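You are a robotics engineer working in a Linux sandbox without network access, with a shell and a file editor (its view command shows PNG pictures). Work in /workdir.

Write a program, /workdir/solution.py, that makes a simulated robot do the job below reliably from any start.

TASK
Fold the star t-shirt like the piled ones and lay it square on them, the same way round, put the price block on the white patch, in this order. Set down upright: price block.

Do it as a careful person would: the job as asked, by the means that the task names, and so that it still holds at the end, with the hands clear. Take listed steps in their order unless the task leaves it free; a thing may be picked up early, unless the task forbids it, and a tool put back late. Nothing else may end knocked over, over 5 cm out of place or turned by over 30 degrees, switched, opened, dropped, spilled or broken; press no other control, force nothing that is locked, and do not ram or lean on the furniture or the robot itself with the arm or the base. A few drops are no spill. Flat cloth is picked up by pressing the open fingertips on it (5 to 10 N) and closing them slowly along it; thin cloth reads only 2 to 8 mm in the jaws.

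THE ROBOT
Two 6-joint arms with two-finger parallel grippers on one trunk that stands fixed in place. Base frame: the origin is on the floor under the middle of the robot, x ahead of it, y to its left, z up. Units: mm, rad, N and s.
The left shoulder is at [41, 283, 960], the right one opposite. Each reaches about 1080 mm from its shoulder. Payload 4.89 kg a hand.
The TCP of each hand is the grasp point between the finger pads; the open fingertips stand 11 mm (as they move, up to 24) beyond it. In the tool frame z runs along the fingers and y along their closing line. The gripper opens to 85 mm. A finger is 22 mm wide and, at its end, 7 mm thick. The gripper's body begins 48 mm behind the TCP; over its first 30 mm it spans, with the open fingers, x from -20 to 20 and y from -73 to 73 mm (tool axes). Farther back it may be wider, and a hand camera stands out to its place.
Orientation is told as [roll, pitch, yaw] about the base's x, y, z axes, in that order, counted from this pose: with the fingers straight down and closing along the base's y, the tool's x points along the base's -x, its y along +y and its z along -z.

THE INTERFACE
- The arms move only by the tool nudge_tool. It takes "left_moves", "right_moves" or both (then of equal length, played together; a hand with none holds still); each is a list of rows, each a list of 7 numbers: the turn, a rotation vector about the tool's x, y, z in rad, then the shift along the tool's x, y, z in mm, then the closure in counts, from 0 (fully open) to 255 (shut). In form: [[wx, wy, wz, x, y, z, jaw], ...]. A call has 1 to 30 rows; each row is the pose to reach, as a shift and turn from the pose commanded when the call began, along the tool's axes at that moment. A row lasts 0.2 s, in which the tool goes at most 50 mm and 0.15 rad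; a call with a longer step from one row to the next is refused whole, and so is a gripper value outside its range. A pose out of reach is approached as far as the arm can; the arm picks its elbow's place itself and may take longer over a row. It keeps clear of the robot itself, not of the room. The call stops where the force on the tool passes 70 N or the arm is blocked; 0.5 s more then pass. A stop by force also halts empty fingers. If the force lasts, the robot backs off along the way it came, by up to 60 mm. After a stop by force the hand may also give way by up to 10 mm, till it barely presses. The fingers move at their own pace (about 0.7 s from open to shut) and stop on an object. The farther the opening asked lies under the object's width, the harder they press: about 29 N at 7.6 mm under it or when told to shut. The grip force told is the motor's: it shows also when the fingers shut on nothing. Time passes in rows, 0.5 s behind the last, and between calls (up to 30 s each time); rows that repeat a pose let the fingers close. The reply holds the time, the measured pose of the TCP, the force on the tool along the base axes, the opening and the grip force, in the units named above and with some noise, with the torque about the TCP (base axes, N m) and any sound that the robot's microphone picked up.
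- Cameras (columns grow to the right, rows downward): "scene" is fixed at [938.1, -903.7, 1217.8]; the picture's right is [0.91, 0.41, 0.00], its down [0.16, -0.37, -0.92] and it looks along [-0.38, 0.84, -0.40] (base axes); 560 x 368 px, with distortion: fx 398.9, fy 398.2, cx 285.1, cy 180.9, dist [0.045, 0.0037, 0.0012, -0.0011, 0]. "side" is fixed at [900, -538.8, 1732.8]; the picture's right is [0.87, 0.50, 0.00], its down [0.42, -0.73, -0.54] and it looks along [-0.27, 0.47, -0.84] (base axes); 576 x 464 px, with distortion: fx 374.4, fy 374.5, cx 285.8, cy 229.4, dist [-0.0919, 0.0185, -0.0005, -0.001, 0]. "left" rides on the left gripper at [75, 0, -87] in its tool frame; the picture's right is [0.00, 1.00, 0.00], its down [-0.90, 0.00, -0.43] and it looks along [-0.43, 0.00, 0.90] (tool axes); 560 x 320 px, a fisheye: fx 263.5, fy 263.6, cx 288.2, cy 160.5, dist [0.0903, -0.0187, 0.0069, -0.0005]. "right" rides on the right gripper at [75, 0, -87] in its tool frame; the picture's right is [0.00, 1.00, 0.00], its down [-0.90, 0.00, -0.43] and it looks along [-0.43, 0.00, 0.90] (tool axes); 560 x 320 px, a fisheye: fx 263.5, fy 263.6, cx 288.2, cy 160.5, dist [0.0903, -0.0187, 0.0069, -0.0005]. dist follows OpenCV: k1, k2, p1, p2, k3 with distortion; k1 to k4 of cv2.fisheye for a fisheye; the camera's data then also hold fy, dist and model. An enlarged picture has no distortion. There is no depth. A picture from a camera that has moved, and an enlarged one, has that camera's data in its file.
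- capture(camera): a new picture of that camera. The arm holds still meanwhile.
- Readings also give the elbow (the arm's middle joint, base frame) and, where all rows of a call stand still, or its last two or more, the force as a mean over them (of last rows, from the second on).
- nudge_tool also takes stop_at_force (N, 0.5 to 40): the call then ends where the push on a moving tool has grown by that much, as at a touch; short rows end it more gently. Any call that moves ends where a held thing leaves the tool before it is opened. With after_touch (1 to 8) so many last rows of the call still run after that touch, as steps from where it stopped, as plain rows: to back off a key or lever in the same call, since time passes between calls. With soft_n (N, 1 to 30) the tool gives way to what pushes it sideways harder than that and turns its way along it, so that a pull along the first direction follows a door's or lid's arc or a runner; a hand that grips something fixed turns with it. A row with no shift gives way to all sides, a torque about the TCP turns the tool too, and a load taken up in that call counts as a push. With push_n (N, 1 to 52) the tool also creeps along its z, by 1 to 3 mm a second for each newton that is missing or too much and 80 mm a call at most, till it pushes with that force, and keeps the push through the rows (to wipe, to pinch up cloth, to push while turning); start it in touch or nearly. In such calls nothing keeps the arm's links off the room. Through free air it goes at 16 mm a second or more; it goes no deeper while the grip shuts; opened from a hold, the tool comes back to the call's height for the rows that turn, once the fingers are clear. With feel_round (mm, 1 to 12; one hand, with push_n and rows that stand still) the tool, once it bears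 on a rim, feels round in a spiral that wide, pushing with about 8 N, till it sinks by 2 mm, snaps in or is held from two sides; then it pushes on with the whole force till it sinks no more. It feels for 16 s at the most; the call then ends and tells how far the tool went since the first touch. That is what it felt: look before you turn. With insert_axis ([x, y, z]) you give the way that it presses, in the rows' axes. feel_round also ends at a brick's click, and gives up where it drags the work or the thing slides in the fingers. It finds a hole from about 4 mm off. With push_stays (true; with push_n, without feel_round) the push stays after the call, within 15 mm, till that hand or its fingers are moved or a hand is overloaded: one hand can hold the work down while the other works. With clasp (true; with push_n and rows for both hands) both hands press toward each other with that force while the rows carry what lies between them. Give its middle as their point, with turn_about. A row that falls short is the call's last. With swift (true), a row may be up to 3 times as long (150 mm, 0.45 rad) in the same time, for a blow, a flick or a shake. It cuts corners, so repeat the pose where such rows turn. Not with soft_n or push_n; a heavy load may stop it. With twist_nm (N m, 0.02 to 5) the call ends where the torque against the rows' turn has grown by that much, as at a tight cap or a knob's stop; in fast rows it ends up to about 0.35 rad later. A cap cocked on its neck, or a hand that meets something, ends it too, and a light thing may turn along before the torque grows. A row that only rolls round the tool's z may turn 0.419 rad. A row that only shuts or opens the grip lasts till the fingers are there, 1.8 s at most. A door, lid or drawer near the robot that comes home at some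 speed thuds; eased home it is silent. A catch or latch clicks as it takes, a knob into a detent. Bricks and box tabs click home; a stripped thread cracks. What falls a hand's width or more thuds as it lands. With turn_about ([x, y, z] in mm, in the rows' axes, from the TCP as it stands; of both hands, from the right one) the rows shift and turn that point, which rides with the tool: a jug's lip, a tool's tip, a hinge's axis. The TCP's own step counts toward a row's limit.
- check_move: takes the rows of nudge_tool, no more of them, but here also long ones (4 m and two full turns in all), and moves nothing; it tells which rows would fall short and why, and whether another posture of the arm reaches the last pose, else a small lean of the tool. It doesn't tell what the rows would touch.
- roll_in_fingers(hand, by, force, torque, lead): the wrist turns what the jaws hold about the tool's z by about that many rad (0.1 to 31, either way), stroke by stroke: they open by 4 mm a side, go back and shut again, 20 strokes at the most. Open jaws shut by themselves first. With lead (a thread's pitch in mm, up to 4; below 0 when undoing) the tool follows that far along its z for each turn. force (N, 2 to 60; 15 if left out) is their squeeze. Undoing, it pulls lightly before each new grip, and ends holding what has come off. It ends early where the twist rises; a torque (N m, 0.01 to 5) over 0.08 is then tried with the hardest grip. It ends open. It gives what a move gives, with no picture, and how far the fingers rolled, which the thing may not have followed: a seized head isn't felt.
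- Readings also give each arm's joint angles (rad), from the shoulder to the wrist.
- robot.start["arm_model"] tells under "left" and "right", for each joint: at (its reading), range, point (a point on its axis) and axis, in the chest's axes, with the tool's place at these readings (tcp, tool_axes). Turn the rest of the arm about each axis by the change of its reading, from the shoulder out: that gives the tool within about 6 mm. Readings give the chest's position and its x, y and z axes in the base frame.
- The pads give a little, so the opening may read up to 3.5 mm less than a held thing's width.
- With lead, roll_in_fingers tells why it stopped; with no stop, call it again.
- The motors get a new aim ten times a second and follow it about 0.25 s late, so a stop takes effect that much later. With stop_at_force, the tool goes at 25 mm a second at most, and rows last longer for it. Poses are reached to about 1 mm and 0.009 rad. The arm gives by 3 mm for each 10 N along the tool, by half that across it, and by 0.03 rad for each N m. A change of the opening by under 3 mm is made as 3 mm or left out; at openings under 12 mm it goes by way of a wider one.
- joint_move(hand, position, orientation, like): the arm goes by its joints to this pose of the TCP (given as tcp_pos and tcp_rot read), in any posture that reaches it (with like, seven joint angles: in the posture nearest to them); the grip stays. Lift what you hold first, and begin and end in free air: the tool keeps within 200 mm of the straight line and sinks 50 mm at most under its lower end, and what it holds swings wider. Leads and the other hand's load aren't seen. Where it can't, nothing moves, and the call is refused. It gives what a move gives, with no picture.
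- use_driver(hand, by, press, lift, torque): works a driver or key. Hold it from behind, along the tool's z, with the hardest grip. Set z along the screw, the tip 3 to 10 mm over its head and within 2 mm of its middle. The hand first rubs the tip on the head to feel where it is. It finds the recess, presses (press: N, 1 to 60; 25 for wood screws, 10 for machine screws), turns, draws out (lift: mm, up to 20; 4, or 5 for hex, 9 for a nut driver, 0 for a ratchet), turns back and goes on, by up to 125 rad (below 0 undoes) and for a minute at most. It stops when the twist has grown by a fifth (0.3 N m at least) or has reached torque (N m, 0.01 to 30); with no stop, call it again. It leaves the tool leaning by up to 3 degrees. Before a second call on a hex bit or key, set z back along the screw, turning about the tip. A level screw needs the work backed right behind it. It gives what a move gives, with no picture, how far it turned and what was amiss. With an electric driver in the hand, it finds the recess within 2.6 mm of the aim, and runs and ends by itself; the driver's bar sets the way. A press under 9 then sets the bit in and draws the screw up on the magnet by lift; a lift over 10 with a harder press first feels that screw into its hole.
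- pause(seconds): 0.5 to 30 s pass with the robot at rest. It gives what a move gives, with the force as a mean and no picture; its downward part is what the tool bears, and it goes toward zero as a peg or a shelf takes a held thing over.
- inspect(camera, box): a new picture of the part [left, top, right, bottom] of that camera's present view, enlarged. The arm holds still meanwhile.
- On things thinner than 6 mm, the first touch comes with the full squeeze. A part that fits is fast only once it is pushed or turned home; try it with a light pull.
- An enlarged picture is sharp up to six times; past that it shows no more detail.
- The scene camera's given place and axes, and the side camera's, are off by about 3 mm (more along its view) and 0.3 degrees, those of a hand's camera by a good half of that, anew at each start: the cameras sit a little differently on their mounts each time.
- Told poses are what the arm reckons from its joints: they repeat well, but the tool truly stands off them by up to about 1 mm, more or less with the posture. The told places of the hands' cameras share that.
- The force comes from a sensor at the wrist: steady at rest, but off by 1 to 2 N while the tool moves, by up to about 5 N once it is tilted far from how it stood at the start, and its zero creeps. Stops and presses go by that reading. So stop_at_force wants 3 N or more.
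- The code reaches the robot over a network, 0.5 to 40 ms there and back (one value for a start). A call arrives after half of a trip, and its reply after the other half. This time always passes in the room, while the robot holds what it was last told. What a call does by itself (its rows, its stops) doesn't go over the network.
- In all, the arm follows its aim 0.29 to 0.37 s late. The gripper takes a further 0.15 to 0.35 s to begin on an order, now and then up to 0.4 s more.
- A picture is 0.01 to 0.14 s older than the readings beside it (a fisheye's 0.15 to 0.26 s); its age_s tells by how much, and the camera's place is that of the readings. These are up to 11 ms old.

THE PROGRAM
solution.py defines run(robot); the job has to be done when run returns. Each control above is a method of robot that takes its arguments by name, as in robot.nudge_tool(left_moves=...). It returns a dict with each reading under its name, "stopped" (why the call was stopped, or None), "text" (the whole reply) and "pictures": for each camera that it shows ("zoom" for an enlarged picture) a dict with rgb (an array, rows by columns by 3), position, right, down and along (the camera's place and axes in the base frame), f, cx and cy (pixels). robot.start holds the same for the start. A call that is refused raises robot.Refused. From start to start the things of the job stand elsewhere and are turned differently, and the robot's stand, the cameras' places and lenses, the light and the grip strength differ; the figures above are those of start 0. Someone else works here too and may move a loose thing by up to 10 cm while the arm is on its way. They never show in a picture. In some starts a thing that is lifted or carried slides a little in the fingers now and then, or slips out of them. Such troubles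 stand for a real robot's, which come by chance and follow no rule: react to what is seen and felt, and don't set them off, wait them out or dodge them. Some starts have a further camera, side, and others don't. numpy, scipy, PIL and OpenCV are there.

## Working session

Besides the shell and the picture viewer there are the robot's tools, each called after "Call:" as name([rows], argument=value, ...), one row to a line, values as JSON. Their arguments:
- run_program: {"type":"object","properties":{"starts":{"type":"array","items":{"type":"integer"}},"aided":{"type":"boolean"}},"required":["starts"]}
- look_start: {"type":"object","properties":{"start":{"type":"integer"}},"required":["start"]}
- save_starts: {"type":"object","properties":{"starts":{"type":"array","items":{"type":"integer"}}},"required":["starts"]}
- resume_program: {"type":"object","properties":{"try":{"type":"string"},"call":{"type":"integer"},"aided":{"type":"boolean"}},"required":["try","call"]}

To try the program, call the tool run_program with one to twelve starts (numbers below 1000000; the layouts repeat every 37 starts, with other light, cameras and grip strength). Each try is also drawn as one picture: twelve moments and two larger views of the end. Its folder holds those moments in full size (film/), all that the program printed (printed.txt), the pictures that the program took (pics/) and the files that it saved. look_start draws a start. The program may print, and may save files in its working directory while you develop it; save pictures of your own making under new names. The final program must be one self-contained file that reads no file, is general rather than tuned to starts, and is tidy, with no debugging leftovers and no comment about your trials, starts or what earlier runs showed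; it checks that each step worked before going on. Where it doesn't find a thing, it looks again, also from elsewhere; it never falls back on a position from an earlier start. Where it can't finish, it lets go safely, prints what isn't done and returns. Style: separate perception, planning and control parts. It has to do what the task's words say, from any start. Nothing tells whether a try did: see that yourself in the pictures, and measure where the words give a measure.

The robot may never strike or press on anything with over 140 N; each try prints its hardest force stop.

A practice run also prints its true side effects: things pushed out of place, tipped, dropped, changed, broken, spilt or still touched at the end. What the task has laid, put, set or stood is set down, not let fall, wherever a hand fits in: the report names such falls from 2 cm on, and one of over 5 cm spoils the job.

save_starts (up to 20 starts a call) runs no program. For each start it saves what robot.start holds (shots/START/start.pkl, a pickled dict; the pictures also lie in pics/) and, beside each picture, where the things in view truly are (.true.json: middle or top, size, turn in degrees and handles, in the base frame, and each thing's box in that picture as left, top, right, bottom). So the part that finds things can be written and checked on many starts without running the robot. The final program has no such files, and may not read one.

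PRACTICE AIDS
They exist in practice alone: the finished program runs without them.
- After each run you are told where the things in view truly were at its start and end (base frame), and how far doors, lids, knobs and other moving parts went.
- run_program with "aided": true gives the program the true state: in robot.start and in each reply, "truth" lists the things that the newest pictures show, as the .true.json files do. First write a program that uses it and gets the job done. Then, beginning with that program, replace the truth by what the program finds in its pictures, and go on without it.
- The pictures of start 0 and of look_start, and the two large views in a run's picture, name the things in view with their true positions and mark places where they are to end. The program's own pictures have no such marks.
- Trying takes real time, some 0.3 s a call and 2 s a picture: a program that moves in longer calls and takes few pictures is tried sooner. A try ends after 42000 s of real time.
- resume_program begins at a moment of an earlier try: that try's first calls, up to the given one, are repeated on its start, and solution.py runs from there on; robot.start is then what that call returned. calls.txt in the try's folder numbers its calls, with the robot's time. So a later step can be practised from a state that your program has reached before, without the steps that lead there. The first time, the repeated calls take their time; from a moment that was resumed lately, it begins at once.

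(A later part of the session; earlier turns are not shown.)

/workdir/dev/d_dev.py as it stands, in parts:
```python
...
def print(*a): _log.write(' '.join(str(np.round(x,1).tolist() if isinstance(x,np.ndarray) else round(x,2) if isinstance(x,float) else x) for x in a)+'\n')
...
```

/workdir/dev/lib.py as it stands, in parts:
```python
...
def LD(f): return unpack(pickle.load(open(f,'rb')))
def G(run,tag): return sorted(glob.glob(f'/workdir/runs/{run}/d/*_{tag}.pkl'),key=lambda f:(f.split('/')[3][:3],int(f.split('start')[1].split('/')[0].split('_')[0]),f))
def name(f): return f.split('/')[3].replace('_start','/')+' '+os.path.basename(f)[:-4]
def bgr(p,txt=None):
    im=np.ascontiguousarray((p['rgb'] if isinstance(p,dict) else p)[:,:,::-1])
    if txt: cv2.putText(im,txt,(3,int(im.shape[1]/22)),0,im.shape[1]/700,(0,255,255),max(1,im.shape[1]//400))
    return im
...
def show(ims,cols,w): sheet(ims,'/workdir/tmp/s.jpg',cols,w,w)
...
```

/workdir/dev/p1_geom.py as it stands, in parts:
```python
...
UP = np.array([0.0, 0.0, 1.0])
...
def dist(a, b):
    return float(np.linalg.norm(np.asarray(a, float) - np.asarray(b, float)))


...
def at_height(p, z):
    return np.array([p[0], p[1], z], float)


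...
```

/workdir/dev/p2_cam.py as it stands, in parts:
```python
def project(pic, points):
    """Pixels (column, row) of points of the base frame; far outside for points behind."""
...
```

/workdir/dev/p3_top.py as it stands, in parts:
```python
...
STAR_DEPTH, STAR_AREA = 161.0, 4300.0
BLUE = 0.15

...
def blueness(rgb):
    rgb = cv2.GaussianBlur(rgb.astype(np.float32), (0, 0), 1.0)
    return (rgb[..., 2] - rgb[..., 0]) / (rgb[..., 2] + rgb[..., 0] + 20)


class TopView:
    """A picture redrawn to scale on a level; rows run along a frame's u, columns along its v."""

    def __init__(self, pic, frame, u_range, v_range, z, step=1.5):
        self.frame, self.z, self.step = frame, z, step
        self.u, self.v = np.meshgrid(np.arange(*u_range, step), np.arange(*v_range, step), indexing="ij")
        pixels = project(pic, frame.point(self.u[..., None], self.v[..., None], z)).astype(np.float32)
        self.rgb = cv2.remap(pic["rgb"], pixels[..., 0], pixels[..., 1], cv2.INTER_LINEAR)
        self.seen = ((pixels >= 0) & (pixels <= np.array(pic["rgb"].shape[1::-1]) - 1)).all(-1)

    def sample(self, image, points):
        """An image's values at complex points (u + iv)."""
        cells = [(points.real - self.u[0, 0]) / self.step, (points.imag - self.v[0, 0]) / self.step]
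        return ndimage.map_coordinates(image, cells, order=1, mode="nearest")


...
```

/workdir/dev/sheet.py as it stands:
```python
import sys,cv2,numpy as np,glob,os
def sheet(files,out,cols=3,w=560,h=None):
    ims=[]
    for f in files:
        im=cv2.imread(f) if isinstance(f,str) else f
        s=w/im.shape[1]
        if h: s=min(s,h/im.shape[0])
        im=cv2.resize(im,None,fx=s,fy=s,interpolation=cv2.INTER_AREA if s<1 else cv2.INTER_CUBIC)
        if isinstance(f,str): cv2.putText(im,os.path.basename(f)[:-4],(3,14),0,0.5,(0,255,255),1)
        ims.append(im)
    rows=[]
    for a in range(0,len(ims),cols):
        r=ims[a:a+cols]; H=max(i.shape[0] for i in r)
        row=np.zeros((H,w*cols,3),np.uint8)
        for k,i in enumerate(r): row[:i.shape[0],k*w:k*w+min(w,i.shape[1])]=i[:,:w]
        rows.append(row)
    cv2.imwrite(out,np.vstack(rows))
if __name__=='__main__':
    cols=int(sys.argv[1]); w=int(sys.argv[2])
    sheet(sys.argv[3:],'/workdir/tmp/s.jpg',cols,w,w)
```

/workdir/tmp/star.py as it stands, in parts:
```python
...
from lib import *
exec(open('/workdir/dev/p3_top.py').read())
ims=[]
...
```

View /workdir/tmp/s.jpg

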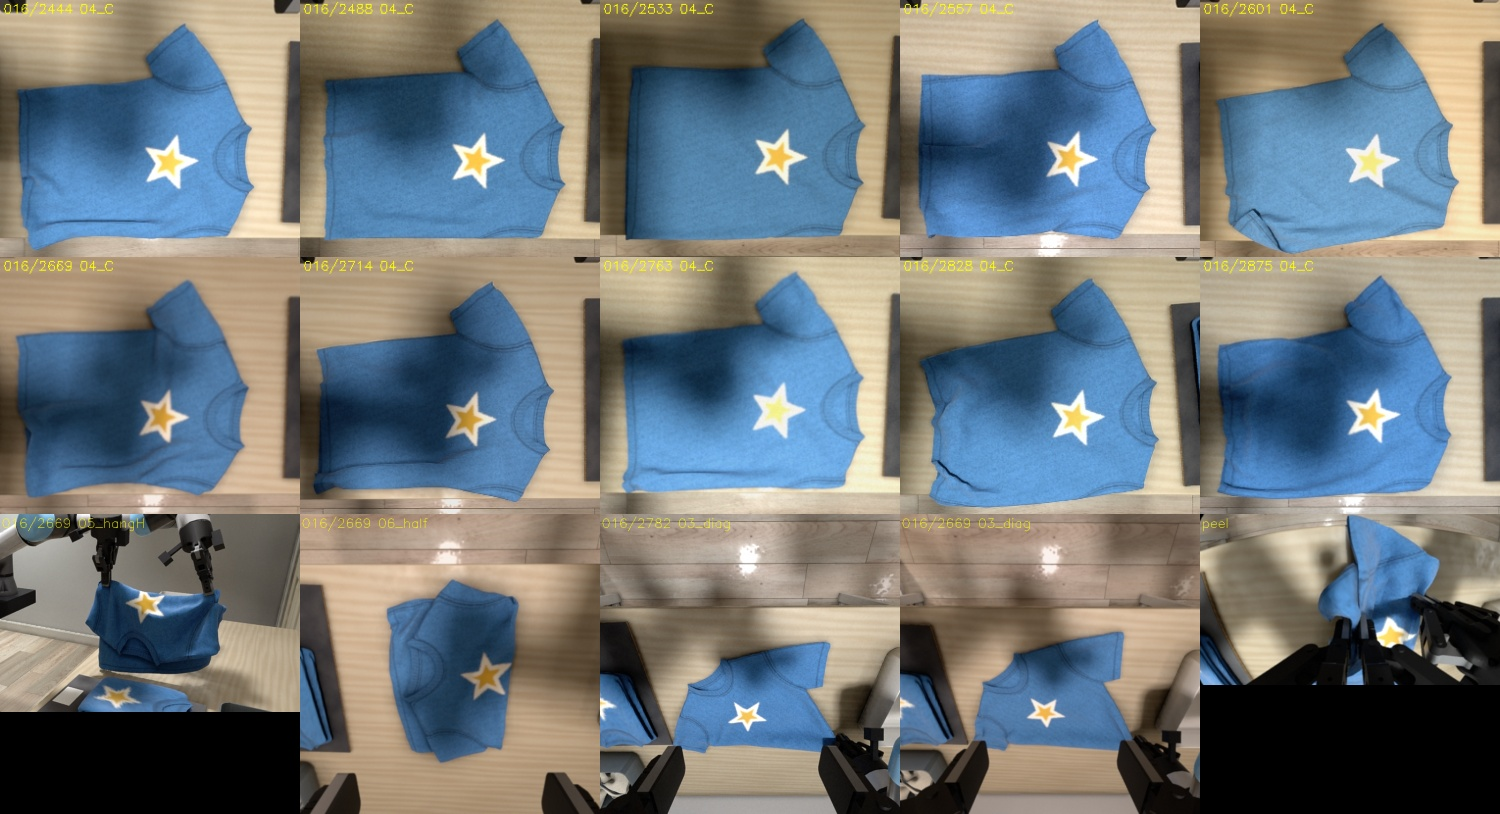

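```bash
cd /workdir/dev; cat > p5_hang.py <<'E'


def lowest_tip(pics, top, floor, step=4.0):
    """A point just inside the lowest tip of the shirt that hangs from top, carved from several pictures."""
    across = np.arange(-180, 181, step)
    heights = np.arange(floor, top[2] - 120, step)
    grid = np.stack(np.meshgrid(top[0] + across, top[1] + across, heights, indexing="ij"), -1)
    cells = np.arange(grid.size // 3)
    for pic in pics:
        pixels = project(pic, grid.reshape(-1, 3)[cells])
        cells = cells[ndimage.map_coordinates(blueness(pic["rgb"]), pixels.T[::-1], order=0) > DEEP_BLUE]
    solid = np.zeros(grid.shape[:3], bool)
    solid.flat[cells] = True
    body = largest(solid, np.ones((3, 3, 3)))
    if body.sum() * step**3 < 2e4:
        return None
    low = np.flatnonzero(body.any((0, 1)))[0]
    labels, _ = ndimage.label(body[..., low:low + 5], np.ones((3, 3, 3)))
    tip = labels == np.bincount(labels[..., 0][labels[..., 0] > 0]).argmax()
    return at_height(grid[..., low:low + 5, :][tip].mean(0), heights[low] + 14)
E
python3 - <<'E'
s=open('/workdir/dev/p3_top.py').read()
s=s.replace("BLUE = 0.15","BLUE, DEEP_BLUE = 0.15, 0.22")
s=s.replace("class TopView:",'''def largest(mask, structure=None):
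    """The largest connected part of a mask."""
    labels, count = ndimage.label(mask, structure)
    return labels == np.bincount(labels.ravel())[1:].argmax() + 1 if count else mask


class TopView:''')
open('/workdir/dev/p3_top.py','w').write(s)
E
cat > /workdir/tmp/hang.py <<'E'
import sys,time; sys.path.insert(0,'/workdir/dev')
from lib import *
for f in('p3_top.py','p5_hang.py'): exec(open('/workdir/dev/'+f).read())
E=[];ims=[]
for f in G(sys.argv[1],'hang'):
    d=LD(f)
    if 'top' not in d: continue
    t0=time.time(); g=lowest_tip(d['pics'][-2:] if len(sys.argv)<3 else d['pics'],d['top'],765); dt=time.time()-t0
    oc=np.array(d['truth'][-1]['own_corners']); o=np.argsort(oc[:,2]); tr=oc[o[0]]+14*UP
    e=g-tr if g is not None else np.full(3,999.); E.append(e)
    if np.linalg.norm(e)>16:
        print(name(f),d['free'],e.round(),'2nd',(oc[o[1]]-oc[o[0]]).round(),'moved',round(dist(d['truth'][-2]['own_corners'][o[0]],oc[o[0]])),round(dt,2))
        for p in d['pics'][-2:]:
            im=bgr(p,name(f))
            for q,c in((tr,(0,255,0)),(g,(0,0,255))):
                if q is not None: cv2.circle(im,tuple(int(x) for x in project(p,q)),5,c,2)
            ims.append(im)
E=np.array(E); print(len(E),np.median(E,0),np.percentile(np.linalg.norm(E,axis=1),[50,80,90,95]))
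if ims: show(ims[:24],4,350)
E
python3 /workdir/tmp/hang.py '01[2-6]_*'
```

```text
012/1156 01_hang right [ 38. -10.   4.] 2nd [ 38. -89.  60.] moved 4 0.07
012/1156 02_hang left [223. -53. -42.] 2nd [100.  37.  19.] moved 0 0.09
012/1201 01_hang right [21. 15. -5.] 2nd [ 72. -45.  46.] moved 5 0.06
012/1225 02_hang left [ 12. -11.   4.] 2nd [52. 24. 25.] moved 7 0.09
012/1269 01_hang right [29. -5. -5.] 2nd [ 63. -94.  55.] moved 6 0.06
012/1318 02_hang left [ 71. -18.   0.] 2nd [35. 56. 17.] moved 3 0.09
012/1337 01_hang right [22. 13. -2.] 2nd [ 64. -66.  37.] moved 5 0.07
012/1382 01_hang right [16.  5. -3.] 2nd [ 67. -43.  48.] moved 2 0.06
012/1382 02_hang left [ 58. -80.  -1.] 2nd [ 19. -63.  13.] moved 5 0.08
012/1431 01_hang right [23. -7. -4.] 2nd [ 63. -86.  45.] moved 3 0.06
012/1431 02_hang left [195. -40.  -3.] 2nd [108.  59.  18.] moved 4 0.09
012/1450 01_hang right [22. -3.  0.] 2nd [ 73. -81.  38.] moved 3 0.06
012/1450 02_hang left [180.  33. -28.] 2nd [43. 16. 21.] moved 0 0.09
012/1543 01_hang right [20. 10. -3.] 2nd [ 57. -63.  62.] moved 3 0.07
012/1543 02_hang left [ 11. -14.   2.] 2nd [115. -23.  24.] moved 2 0.09
013/1645 01_hang right [13. 10. -4.] 2nd [ 68. -44.  54.] moved 3 0.07
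013/1645 02_hang left [186.  13. -28.] 2nd [109.  77.  25.] moved 0 0.08
013/1669 02_hang left [ 15. -14.   0.] 2nd [ 86. -60.  15.] moved 4 0.1
013/1713 01_hang right [16. -7. -2.] 2nd [ 35. -82.  57.] moved 4 0.06
013/1713 02_hang left [ 13. -13.   1.] 2nd [54. 14. 17.] moved 8 0.09
013/1762 01_hang right [24. -0.  0.] 2nd [ 45. -81.  66.] moved 1 0.07
013/1762 02_hang left [194.  -3. -35.] 2nd [62. 42. 19.] moved 0 0.09
013/1781 01_hang right [17. -6. -1.] 2nd [ 54. -85.  45.] moved 1 0.06
013/1781 02_hang left [ 30. -30.   5.] 2nd [ 76. -26.  10.] moved 4 0.1
013/1826 01_hang right [31.  5.  9.] 2nd [ 33. -74.  81.] moved 2 0.07
013/1826 02_hang left [117. -10.   3.] 2nd [82. 13. 16.] moved 7 0.09
013/1875 02_hang left [ 15. -11.   1.] 2nd [116.  30.  20.] moved 7 0.09
013/1940 01_hang right [17. -8. -3.] 2nd [ 28. -66.  60.] moved 2 0.06
013/1940 02_hang left [ 10. -18.   3.] 2nd [92. 32. 19.] moved 7 0.09
013/1987 01_hang right [30.  6. -1.] 2nd [ 62. -59.  56.] moved 1 0.06
013/1987 02_hang left [-12. -11.   0.] 2nd [ 35. -70.  16.] moved 10 0.08
014/2000 02_hang left [ 39. -83.  12.] 2nd [ 53. -64.  18.] moved 7 0.08
014/2044 01_hang right [ 12. -11.  -5.] 2nd [ 36. -95.  53.] moved 2 0.06
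014/2113 02_hang left [ 12. -18.   3.] 2nd [101. -30.  13.] moved 6 0.09
014/2157 01_hang right [19. -1. -6.] 2nd [ 54. -73.  63.] moved 1 0.07
014/2225 01_hang right [22. 12. -3.] 2nd [ 50. -67.  53.] moved 2 0.07
014/2270 01_hang right [14.  5. -9.] 2nd [ 51. -71.  59.] moved 5 0.06
014/2319 02_hang left [ 11. -16.   2.] 2nd [95. 22. 18.] moved 6 0.09
014/2338 01_hang right [45. 14. -4.] 2nd [ 85. -66.  46.] moved 0 0.1
014/2338 02_hang left [142.  43. -24.] 2nd [ 26. -88.  13.] moved 0 0.11
014/2384 01_hang right [22. -6. -2.] 2nd [ 55. -82.  46.] moved 5 0.08
014/2431 02_hang left [109.  -8.  -3.] 2nd [91. 24. 14.] moved 1 0.1
016/2444 01_hang right [17. -1. -3.] 2nd [ 28. -77.  83.] moved 1 0.07
016/2488 01_hang right [21.  5. -4.] 2nd [ 39. -78.  76.] moved 2 0.08
016/2488 02_hang left [185. -12. -30.] 2nd [ 73. -52.  18.] moved 0 0.09
016/2533 01_hang right [  9. -10.   9.] 2nd [  6. -68.  87.] moved 2 0.06
016/2533 02_hang left [184.  27. -28.] 2nd [38. 71. 25.] moved 0 0.09
016/2557 01_hang right [12. 14. -4.] 2nd [ 46. -75.  55.] moved 2 0.06
016/2601 01_hang right [ 23. -12.   7.] 2nd [ 42. -75.  54.] moved 6 0.06
016/2601 02_hang left [ -4. -17.   7.] 2nd [ 52. -57.  16.] moved 2 0.09
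016/2650 02_hang left [ 13. -15.   1.] 2nd [ 88. -25.  13.] moved 4 0.08
016/2669 02_hang left [185.  11. -29.] 2nd [73. 35. 19.] moved 0 0.08
016/2714 01_hang right [32.  7. 13.] 2nd [ 28. -71.  89.] moved 1 0.06
016/2714 02_hang left [206.  -5. -40.] 2nd [95. 95. 20.] moved 0 0.09
016/2763 01_hang right [41.  3. 33.] 2nd [ 21. -64.  82.] moved 1 0.06
016/2782 01_hang right [32. 15. -1.] 2nd [ 75. -77.  37.] moved 4 0.06
016/2782 02_hang left [ 51. -81.   0.] 2nd [ 24. -63.  13.] moved 10 0.09
016/2875 01_hang right [36. 11.  0.] 2nd [ 80. -66.  47.] moved 3 0.06
98 [13.21514587 -5.93500251 -0.5       ] [ 17.6659961   38.61070709 127.40294651 188.47701795]
```

View /workdir/tmp/s.jpg

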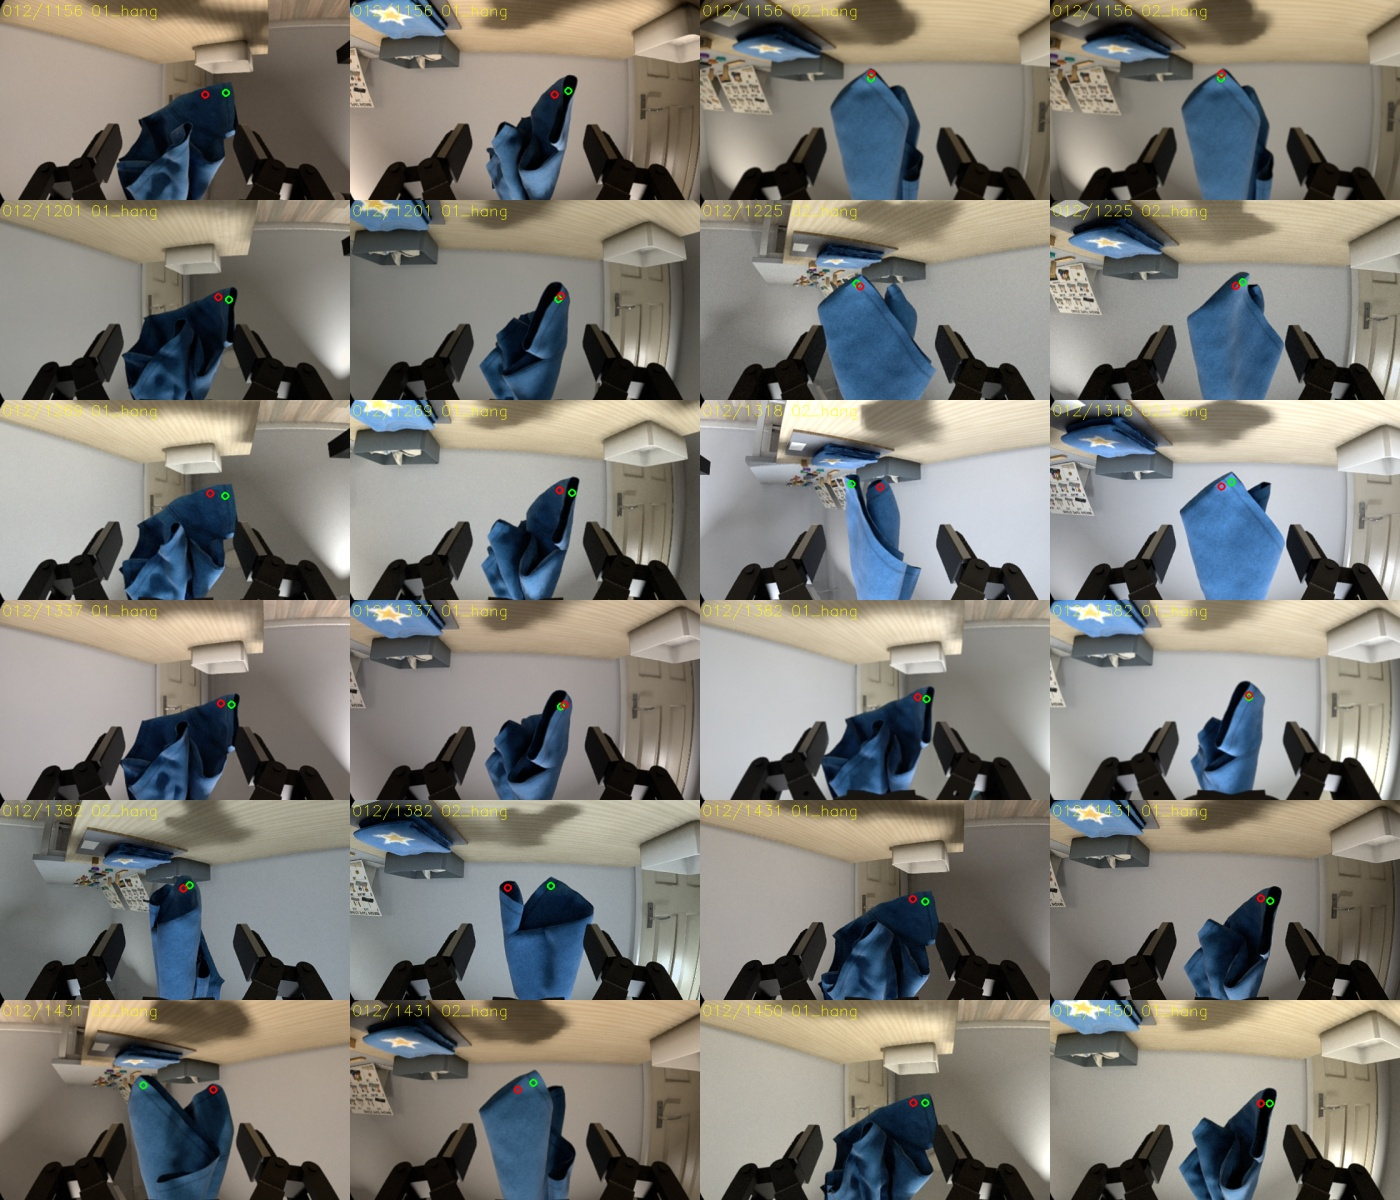

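```bash
cd /workdir; ls; ls dev runs tmp | head -150; wc -l dev/*.py
```

```text
__pycache__
dev
pics
runs
shots
solution.py
start0
tmp
dev:
a1.py
a2.py
a3.py
a4.py
a5.py
a6.py
a7.py
base0.py
build.sh
clear.py
d_dev.py
e1.py
e2.py
e3.py
e4.py
e5.py
edges.json
fake.py
fake_sil.py
grid.py
h.py
h2.py
kin0.py
lib.py
p1_geom.py
p2_cam.py
p3_top.py
p4_rig.py
p5_hang.py
sheet.py
tops.py
util.py

runs:
003_start0
004_start0
004_start6
004_start9
005_start0
005_start31
005_start6
005_start9
006_start0
006_start6
006_start9
007_start6
008_start2
009_start118
009_start127
009_start137
009_start17
009_start2
009_start41
009_start48
009_start60
009_start79
009_start87
009_start9
009_start99
010_start150
010_start194
010_start239
010_start263
010_start307
010_start356
010_start375
010_start420
010_start469
010_start488
010_start534
010_start581
011_start1006
011_start1052
011_start1099
011_start668
011_start712
011_start757
011_start781
011_start825
011_start874
011_start893
011_start938
011_start987
012_start1112
012_start1156
012_start1201
012_start1225
012_start1269
012_start1318
012_start1337
012_start1382
012_start1431
012_start1450
012_start1496
012_start1543
013_start1556
013_start1600
013_start1645
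013_start1669
013_start1713
013_start1762
013_start1781
013_start1826
013_start1875
013_start1894
013_start1940
013_start1987
014_start2000
014_start2044
014_start2089
014_start2113
014_start2157
014_start2206
014_start2225
014_start2270
014_start2319
014_start2338
014_start2384
014_start2431
015_start0
015_start2
015_start31
016_start2444
016_start2488
016_start2533
016_start2557
016_start2601
016_start2650
016_start2669
016_start2714
016_start2763
016_start2782
016_start2828
016_start2875

tmp:
C.jpg
cap.pkl
cap.py
cap2.py
cap3.py
diag.jpg
fake
hang.py
lay.py
m.py
packet.jpg
piled.jpg
r.py
   144 dev/a1.py
   199 dev/a2.py
   130 dev/a3.py
   109 dev/a4.py
   127 dev/a5.py
   188 dev/a6.py
   145 dev/a7.py
   104 dev/base0.py
     6 dev/clear.py
    36 dev/d_dev.py
    22 dev/e1.py
    36 dev/e2.py
    30 dev/e3.py
    23 dev/e4.py
    18 dev/e5.py
    78 dev/fake.py
    15 dev/fake_sil.py
    14 dev/grid.py
    86 dev/h.py
    62 dev/h2.py
    33 dev/kin0.py
    28 dev/lib.py
   119 dev/p1_geom.py
    39 dev/p2_cam.py
   106 dev/p3_top.py
   110 dev/p4_rig.py
    20 dev/p5_hang.py
    20 dev/sheet.py
     7 dev/tops.py
    25 dev/util.py
  2079 total
```

```bash
cd /workdir/dev; cat p1_geom.py p2_cam.py p3_top.py
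```

```text
import cv2
import numpy as np
from scipy import ndimage, optimize
from scipy.spatial.transform import Rotation

HANDS = ("left", "right")
OTHER = {"left": "right", "right": "left"}
UP = np.array([0.0, 0.0, 1.0])
FINGERS_DOWN = np.diag([-1.0, 1.0, -1.0])


class Trouble(Exception):
    """A step did not work out."""


# --------------------------------------------------------------------------
# Geometry
# --------------------------------------------------------------------------

def unit(v):
    v = np.asarray(v, float)
    return v / (np.linalg.norm(v) + 1e-12)


def dist(a, b):
    return float(np.linalg.norm(np.asarray(a, float) - np.asarray(b, float)))


def turn(vector):
    """Rotation matrix of a rotation vector."""
    return cv2.Rodrigues(np.asarray(vector, float))[0]


def rotvec(matrix):
    return Rotation.from_matrix(matrix).as_rotvec()


def wrap(angle, period=2 * np.pi):
    return (angle + period / 2) % period - period / 2


def bearing(v):
    return float(np.arctan2(v[1], v[0]))


def heading(angle):
    return np.array([np.cos(angle), np.sin(angle), 0.0])


def at_height(p, z):
    return np.array([p[0], p[1], z], float)


def tool_frame(direction, tilt, spin=0.0):
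    """Fingers leaning by tilt towards the bearing direction, spun about their own axis.

    Without spin the jaws close level, across that bearing."""
    return turn(UP * direction) @ turn([0, -tilt, 0]) @ FINGERS_DOWN @ turn(UP * spin)


class Frame:
    """A level frame: u runs along its bearing, v to the left of that."""

    def __init__(self, origin, angle):
        self.origin, self.angle = at_height(origin, 0.0), float(angle)
        self.u, self.v = heading(angle), heading(angle + np.pi / 2)

    def point(self, u, v, z=0.0):
        return self.origin + u * self.u + v * self.v + z * UP

    def local(self, p):
        d = np.asarray(p, float)[..., :2] - self.origin[:2]
        return np.stack([d @ self.u[:2], d @ self.v[:2]], -1)


class Kinematics:
    """One arm's joints, to tell beforehand whether a pose can be reached."""

    JOINTS = [0, 1, 3, 4, 5, 6]

    def __init__(self, model, chest):
        self.rest = np.array(model["at"])[self.JOINTS]
        self.limits = np.array(model["range"])[self.JOINTS] + [0.08, -0.08]
        self.limits[2, 0] = 0.25
        self.points = np.array(model["point"])[self.JOINTS] + chest
        self.axes = np.array([unit(a) for a in model["axis"]])[self.JOINTS]
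        self.tcp = np.array(model["tcp"]) + chest
        self.tool = Rotation.from_matrix(np.array(model["tool_axes"]).T).as_matrix()
        self.base = self.points[0]

    def forward(self, q):
        rot, shift, points, axes = np.eye(3), np.zeros(3), [], []
        for point, axis, angle in zip(self.points, self.axes, q - self.rest):
            points.append(rot @ point + shift)
            axes.append(rot @ axis)
            step = turn(axis * angle)
            shift = rot @ (point - step @ point) + shift
            rot = rot @ step
        return rot @ self.tcp + shift, rot @ self.tool, np.array(points), np.array(axes)

    def solve(self, p, rot):
        """Joint angles for a pose, or None."""
        q = self.rest.copy()
        for _ in range(40):
            now, now_rot, points, axes = self.forward(q)
            error = np.r_[(p - now) / 300, cv2.Rodrigues(rot @ now_rot.T)[0].ravel()]
            if np.abs(error).max() < 2e-3:
                return q
            jac = np.vstack([np.cross(axes, now - points).T / 300, axes.T])
            step = jac.T @ np.linalg.solve(jac @ jac.T + 1e-3 * np.eye(6), error)
            q = np.clip(q + step * min(1, 0.5 / np.abs(step).max()), *self.limits.T)
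        return None

    def outward(self, p):
        """Bearing from the arm's base to a point."""
        return bearing(np.asarray(p) - self.base)

    def radius(self, p):
        return dist(p[:2], self.base[:2])


def project(pic, points):
    """Pixels (column, row) of points of the base frame; far outside for points behind."""
    d = np.asarray(points, float) - pic["position"]
    x, y, z = d @ pic["right"], d @ pic["down"], d @ pic["along"]
    k = pic.get("dist")
    if pic.get("model") == "fisheye":
        r = np.hypot(x, y) + 1e-9
        t = np.minimum(np.arctan2(r, z), 1.5)
        scale = t * (1 + t**2 * (k[0] + t**2 * (k[1] + t**2 * (k[2] + t**2 * k[3])))) / r
        x, y = x * scale, y * scale
    else:
        x, y = x / np.maximum(z, 1e-3), y / np.maximum(z, 1e-3)
        if k is not None:
            r2 = np.minimum(x * x + y * y, 1.5)
            scale = 1 + r2 * (k[0] + r2 * (k[1] + r2 * k[4]))
            x, y = (x * scale + 2 * k[2] * x * y + k[3] * (r2 + 2 * x * x),
                    y * scale + 2 * k[3] * x * y + k[2] * (r2 + 2 * y * y))
    pixels = np.stack([pic["cx"] + pic["f"] * x, pic["cy"] + pic.get("fy", pic["f"]) * y], -1)
    return np.clip(pixels, -1e4, 1e4)


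def rays(pic, pixels):
    """Unit directions in the base frame through pixels."""
    pixels = np.asarray(pixels, float).reshape(-1, 1, 2)
    lens = np.array([[pic["f"], 0, pic["cx"]], [0, pic.get("fy", pic["f"]), pic["cy"]], [0, 0, 1]])
    if pic.get("model") == "fisheye":
        flat = cv2.fisheye.undistortPoints(pixels, lens, np.asarray(pic["dist"], float))
    else:
        flat = cv2.undistortPoints(pixels, lens, np.asarray(pic.get("dist", np.zeros(5)), float))
    d = flat[:, 0, :1] * pic["right"] + flat[:, 0, 1:] * pic["down"] + pic["along"]
    return d / np.linalg.norm(d, axis=1, keepdims=True)


def on_level(pic, pixels, z):
    """Where the rays through pixels meet the height z."""
    d = rays(pic, pixels)
    return pic["position"] + d * ((z - pic["position"][2]) / np.minimum(d[:, 2], -1e-6))[:, None]


# One half of the flat shirt's outline, from the middle of the neck round to the middle of the hem,
# as (towards the collar, across), counted from midway between the collar's tips.
HALF_OUTLINE = [(-13, 0), (-10, 28), (0, 54), (-15, 73), (-25, 100), (-51, 155), (-68, 185), (-113, 253),
                (-198, 201), (-187, 163), (-440, 159), (-440, 0)]
NECK, COLLAR_TIP, SHOULDER, SLEEVE_TIP, ARMPIT, HEM_CORNER, HEM = 0, 2, 4, 7, 9, 10, 11
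OUTLINE_STEP = 3.0
STAR_DEPTH, STAR_AREA = 161.0, 4300.0
BLUE, DEEP_BLUE = 0.15, 0.22


def resample(line, step=OUTLINE_STEP):
    """Evenly spaced points along a line of complex points."""
    run = np.r_[0, np.cumsum(np.abs(np.diff(line)))]
    at = np.arange(0, run[-1], step)
    return np.interp(at, run, line.real) + 1j * np.interp(at, run, line.imag)


def outline(first, last):
    """A stretch of the shirt's outline between two corners; those on its right side count below zero."""
    half = np.array([complex(*p) for p in HALF_OUTLINE])
    return resample(np.r_[half[:0:-1].conj(), half][HEM + first:HEM + last + 1])


def blueness(rgb):
    rgb = cv2.GaussianBlur(rgb.astype(np.float32), (0, 0), 1.0)
    return (rgb[..., 2] - rgb[..., 0]) / (rgb[..., 2] + rgb[..., 0] + 20)


def largest(mask, structure=None):
    """The largest connected part of a mask."""
    labels, count = ndimage.label(mask, structure)
    return labels == np.bincount(labels.ravel())[1:].argmax() + 1 if count else mask


class TopView:
    """A picture redrawn to scale on a level; rows run along a frame's u, columns along its v."""

    def __init__(self, pic, frame, u_range, v_range, z, step=1.5):
        self.frame, self.z, self.step = frame, z, step
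        self.u, self.v = np.meshgrid(np.arange(*u_range, step), np.arange(*v_range, step), indexing="ij")
        pixels = project(pic, frame.point(self.u[..., None], self.v[..., None], z)).astype(np.float32)
        self.rgb = cv2.remap(pic["rgb"], pixels[..., 0], pixels[..., 1], cv2.INTER_LINEAR)
        self.seen = ((pixels >= 0) & (pixels <= np.array(pic["rgb"].shape[1::-1]) - 1)).all(-1)

    def sample(self, image, points):
        """An image's values at complex points (u + iv)."""
        cells = [(points.real - self.u[0, 0]) / self.step, (points.imag - self.v[0, 0]) / self.step]
        return ndimage.map_coordinates(image, cells, order=1, mode="nearest")


class Silhouette:
    """The largest patch of a mask in a top view."""

    def __init__(self, view, mask):
        labels, count = ndimage.label(ndimage.binary_opening(mask, iterations=2))
        if not count:
            raise Trouble("the shirt is not in view")
        self.view = view
        self.mask = ndimage.binary_fill_holes(labels == np.bincount(labels.ravel())[1:].argmax() + 1)
        self.area = self.mask.sum() * view.step**2
        inner, outer = (ndimage.distance_transform_edt(m) for m in (self.mask, ~self.mask))
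        self.depth = ndimage.gaussian_filter(inner - outer, 0.8) * view.step
        cells = max(cv2.findContours(self.mask.astype(np.uint8), cv2.RETR_EXTERNAL, cv2.CHAIN_APPROX_NONE)[0], key=len)
        rim = (view.u + 1j * view.v)[cells[:, 0, 1], cells[:, 0, 0]]
        rim = ndimage.gaussian_filter1d(rim, 1.5, mode="wrap")
        self.rim = resample(rim if np.sum((rim.conj() * np.roll(rim, -1)).imag) > 0 else rim[::-1])

    def fit(self, shape, about=0.0, within=np.pi):
        """The frame in which a stretch of outline lies best on the rim, and the share of it that does.

        The frame's bearing is sought within that much of the bearing about."""
        middle = shape.mean()
        stretches = self.rim[(np.arange(len(self.rim))[:, None] + np.arange(len(shape))) % len(self.rim)]
        centres = stretches.mean(1)
        angles = np.angle(stretches @ (shape - middle).conj())

        def gaps(x):
            return self.view.sample(self.depth, x[0] + 1j * x[1] + np.exp(1j * x[2]) * (shape - middle))

        guesses = np.stack([centres.real, centres.imag, angles])
        cost = np.minimum(np.abs(gaps(guesses[..., None])), 15).mean(1)
        cost += 15 * (np.abs(wrap(angles + self.view.frame.angle - about)) > within)
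        lows = np.flatnonzero(cost == ndimage.minimum_filter1d(cost, 9, mode="wrap"))
        fits = [optimize.least_squares(gaps, guesses[:, i], loss="cauchy", f_scale=2.5, x_scale=[1, 1, 0.01])
                for i in lows[np.argsort(cost[lows])[:5]]]
        u, v, angle = (best := min(fits, key=lambda f: f.cost)).x
        origin = u + 1j * v - np.exp(1j * angle) * middle
        frame = self.view.frame
        return Frame(frame.point(origin.real, origin.imag), frame.angle + angle), np.mean(np.abs(best.fun) < 5)

    def rim_in(self, frame):
        return frame.local(self.view.frame.point(self.rim.real[:, None], self.rim.imag[:, None]))

    def star(self, about):
        """The shirt's frame as told by the star on its chest, near the bearing about; None if it doesn't show."""
        labels, count = ndimage.label((blueness(self.view.rgb) < BLUE) & (self.depth > 8))
        if not count:
            return None
        cells = (self.view.u + 1j * self.view.v)[labels == np.bincount(labels.ravel())[1:].argmax() + 1]
        if len(cells) * self.view.step**2 < 0.7 * STAR_AREA:
            return None
        middle, frame = cells.mean(), self.view.frame
        angle = about + wrap(frame.angle + np.angle(np.sum((cells - middle)**5)) / 5 - about, 0.4 * np.pi)
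        return Frame(frame.point(middle.real, middle.imag) + STAR_DEPTH * heading(angle), angle)
```

```bash
cd /workdir/dev; cat p4_rig.py d_dev.py p5_hang.py
```

```text
# --------------------------------------------------------------------------
# Control
# --------------------------------------------------------------------------

JAW_WIDTH = 85.0
CAMERA_IN_TOOL = np.array([75.0, 0.0, -87.0])
CAMERA_SLANT = 0.445
PAD_HALF_WIDTH = 11.0


def tip_reach(gap):
    """How far the fingertips stand beyond the TCP at an opening."""
    return 11.0 + 13.0 * (1 - (gap / JAW_WIDTH) ** 1.7)


class Rig:
    """The two arms and the cameras. A waypoint is (place, orientation, opening); None keeps it."""

    def __init__(self, robot):
        self.robot, self.state = robot, robot.start
        chest = np.array(robot.start["chest position"], float)
        self.arm = {h: Kinematics(ARM_MODEL(robot)[h], chest) for h in HANDS}
        self.aim = {h: self.measured(h) for h in HANDS}
        self.opening = {h: self.gap(h) if self.gap(h) > 12 else 0.0 for h in HANDS}

    def measured(self, hand):
        rot = Rotation.from_euler("xyz", self.state[hand + "_tcp_rot"]).as_matrix()
        return np.array(self.state[hand + "_tcp_pos"], float), rot @ FINGERS_DOWN

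    def place(self, hand):
        return self.aim[hand][0].copy()

    def gap(self, hand):
        return self.state[hand + "_finger_gap"]

    def force(self, hand):
        return np.array(self.state[hand + "_wrist_force"], float)

    def holds(self, hand):
        return self.opening[hand] < 12 and self.gap(hand) > 0.8

    def reaches(self, hand, p, rot):
        return self.arm[hand].solve(np.asarray(p, float), rot) is not None

    def _note(self, reply):
        if "left_tcp_pos" in reply:
            self.state = reply
        return reply

    def _rows(self, hand, path):
        origin, axes = self.aim[hand]
        return [[*map(float, rotvec(axes.T @ rot)), *map(float, axes.T @ (p - origin)),
                 int(np.clip(round(255 * (1 - gap / JAW_WIDTH)), 0, 255))] for p, rot, gap in path]

    def play(self, paths, **options):
        """Runs one pose a row for each hand. Returns whether a stop ended it."""
        feeling = "stop_at_force" in options or "push_n" in options
        for first in range(0, len(next(iter(paths.values()))), 30):
            parts = {h: path[first:first + 30] for h, path in paths.items()}
            moves = {h + "_moves": self._rows(h, part) for h, part in parts.items()}
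            stopped = self._note(self.robot.nudge_tool(**moves, **options))["stopped"]
            TRACE(self, parts, options)
            short = False
            for hand, part in parts.items():
                p, rot, self.opening[hand] = part[-1]
                off = dist(self.measured(hand)[0], p) > 12
                self.aim[hand] = self.measured(hand) if stopped or feeling or off else (p, rot)
                short |= off
            if stopped and "stop_at_force" in options:
                return True
            if stopped or (short and not feeling):
                raise Trouble(f"a move ended early: {stopped or 'the pose is out of reach'}")
        return False

    def route(self, goals, speed=240.0, rest=0):
        """Rows through the waypoints of one or both hands, which pass them together."""
        now = {h: (*self.aim[h], self.opening[h]) for h in goals}
        paths = {h: [] for h in goals}
        for k in range(max(map(len, goals.values()))):
            ahead = {}
            for hand, way in goals.items():
                goal = (*way[min(k, len(way) - 1)], None, None)
                ahead[hand] = tuple(old if new is None else new for old, new in zip(now[hand], goal))
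            spins = {h: rotvec(now[h][1].T @ ahead[h][1]) for h in goals}
            count = int(np.ceil(max(max(dist(now[h][0], ahead[h][0]) / (0.2 * speed),
                                        np.linalg.norm(spins[h]) / 0.145, 1) for h in goals)))
            for hand in goals:
                (p, rot, gap), (q, _, new_gap) = now[hand], ahead[hand]
                for s in np.arange(1, count + 1) / count:
                    paths[hand].append((p + s * (np.asarray(q, float) - p), rot @ turn(s * spins[hand]),
                                        gap + s * (new_gap - gap)))
                now[hand] = paths[hand][-1]
        return {h: path + path[-1:] * rest for h, path in paths.items()}

    def move(self, goals, speed=240.0, rest=0, **options):
        return self.play(self.route(goals, speed, rest), **options)

    def capture(self, camera):
        return self._note(self.robot.capture(camera=camera))["pictures"][camera]

    def enlarge(self, camera, view, points, margin=10):
        """An enlarged picture of the part of a camera's view that holds these points."""
        pixels = project(view, points)
        size = np.array(view["rgb"].shape[1::-1])
        low = np.clip(pixels.min(0) - margin, 0, size - 30)
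        high = np.clip(pixels.max(0) + margin, low + 30, size)
        reply = self.robot.inspect(camera=camera, box=[int(x) for x in (*low, *high)])
        return self._note(reply)["pictures"]["zoom"]


import time, pickle, os, traceback
_log=open('log.txt','w',buffering=1); _T0=time.time(); _N=[0]
def print(*a): _log.write(' '.join(str(np.round(x,1).tolist() if isinstance(x,np.ndarray) else round(x,2) if isinstance(x,float) else x) for x in a)+'\n')
def ARM_MODEL(robot):
    if 'arm_model' in robot.start: return robot.start['arm_model']
    return pickle.load(open('/workdir/shots/0/start.pkl','rb'))['arm_model']
def TRACE(rig,parts,opt):
    s=rig.state
    print(f"   t={s['t']} r={time.time()-_T0:.0f} n={len(next(iter(parts.values())))}",*[f"{h[0]}:{np.round(s[h+'_tcp_pos']).astype(int).tolist()} F{s[h+'_wrist_force']} gap {s[h+'_finger_gap']}/{s[h+'_gripper_force']}" for h in parts],(s['stopped'] or '')[:120])
def SAVE(tag,**kw):
    os.makedirs('d',exist_ok=True); _N[0]+=1
    def pack(x):
        if isinstance(x,dict): return {k:(cv2.imencode('.png',v)[1].tobytes() if k=='rgb' else pack(v)) for k,v in x.items()}
        if isinstance(x,(list,tuple)): return [pack(v) for v in x]
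        if isinstance(x,Frame): return {'origin':x.origin,'angle':x.angle}
        return x
    pickle.dump(pack(kw),open(f'd/{_N[0]:02d}_{tag}.pkl','wb'))
def TEE(rig,cams=('scene','side','left','right')):
    for c in cams:
        rig.capture(c)
        for t in rig.state.get('truth') or []:
            if 'star' in t['name']:
                print('   truth',np.array(t['own_corners']).astype(int).tolist(),t['neck'],t['lies_open']); return t
def START():
    return int(os.getcwd().split('start')[-1].split('_')[0])
def TRUE0():
    import json,glob
    th={}
    for f in glob.glob(f'/workdir/shots/{START()%37}/pics/*.true.json'):
        for t in json.load(open(f))['things']: th[t['name']]=t
    return th
def TRUEALL():
    import json,glob
    return [t for f in glob.glob(f'/workdir/shots/{START()%37}/pics/*.true.json') for t in json.load(open(f))['things']]


def lowest_tip(pics, top, floor, step=4.0):
    """A point just inside the lowest tip of the shirt that hangs from top, carved from several pictures."""
    across = np.arange(-180, 181, step)
    heights = np.arange(floor, top[2] - 120, step)
    grid = np.stack(np.meshgrid(top[0] + across, top[1] + across, heights, indexing="ij"), -1)
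    cells = np.arange(grid.size // 3)
    for pic in pics:
        pixels = project(pic, grid.reshape(-1, 3)[cells])
        cells = cells[ndimage.map_coordinates(blueness(pic["rgb"]), pixels.T[::-1], order=0) > DEEP_BLUE]
    solid = np.zeros(grid.shape[:3], bool)
    solid.flat[cells] = True
    body = largest(solid, np.ones((3, 3, 3)))
    if body.sum() * step**3 < 2e4:
        return None
    low = np.flatnonzero(body.any((0, 1)))[0]
    labels, _ = ndimage.label(body[..., low:low + 5], np.ones((3, 3, 3)))
    tip = labels == np.bincount(labels[..., 0][labels[..., 0] > 0]).argmax()
    return at_height(grid[..., low:low + 5, :][tip].mean(0), heights[low] + 14)
```

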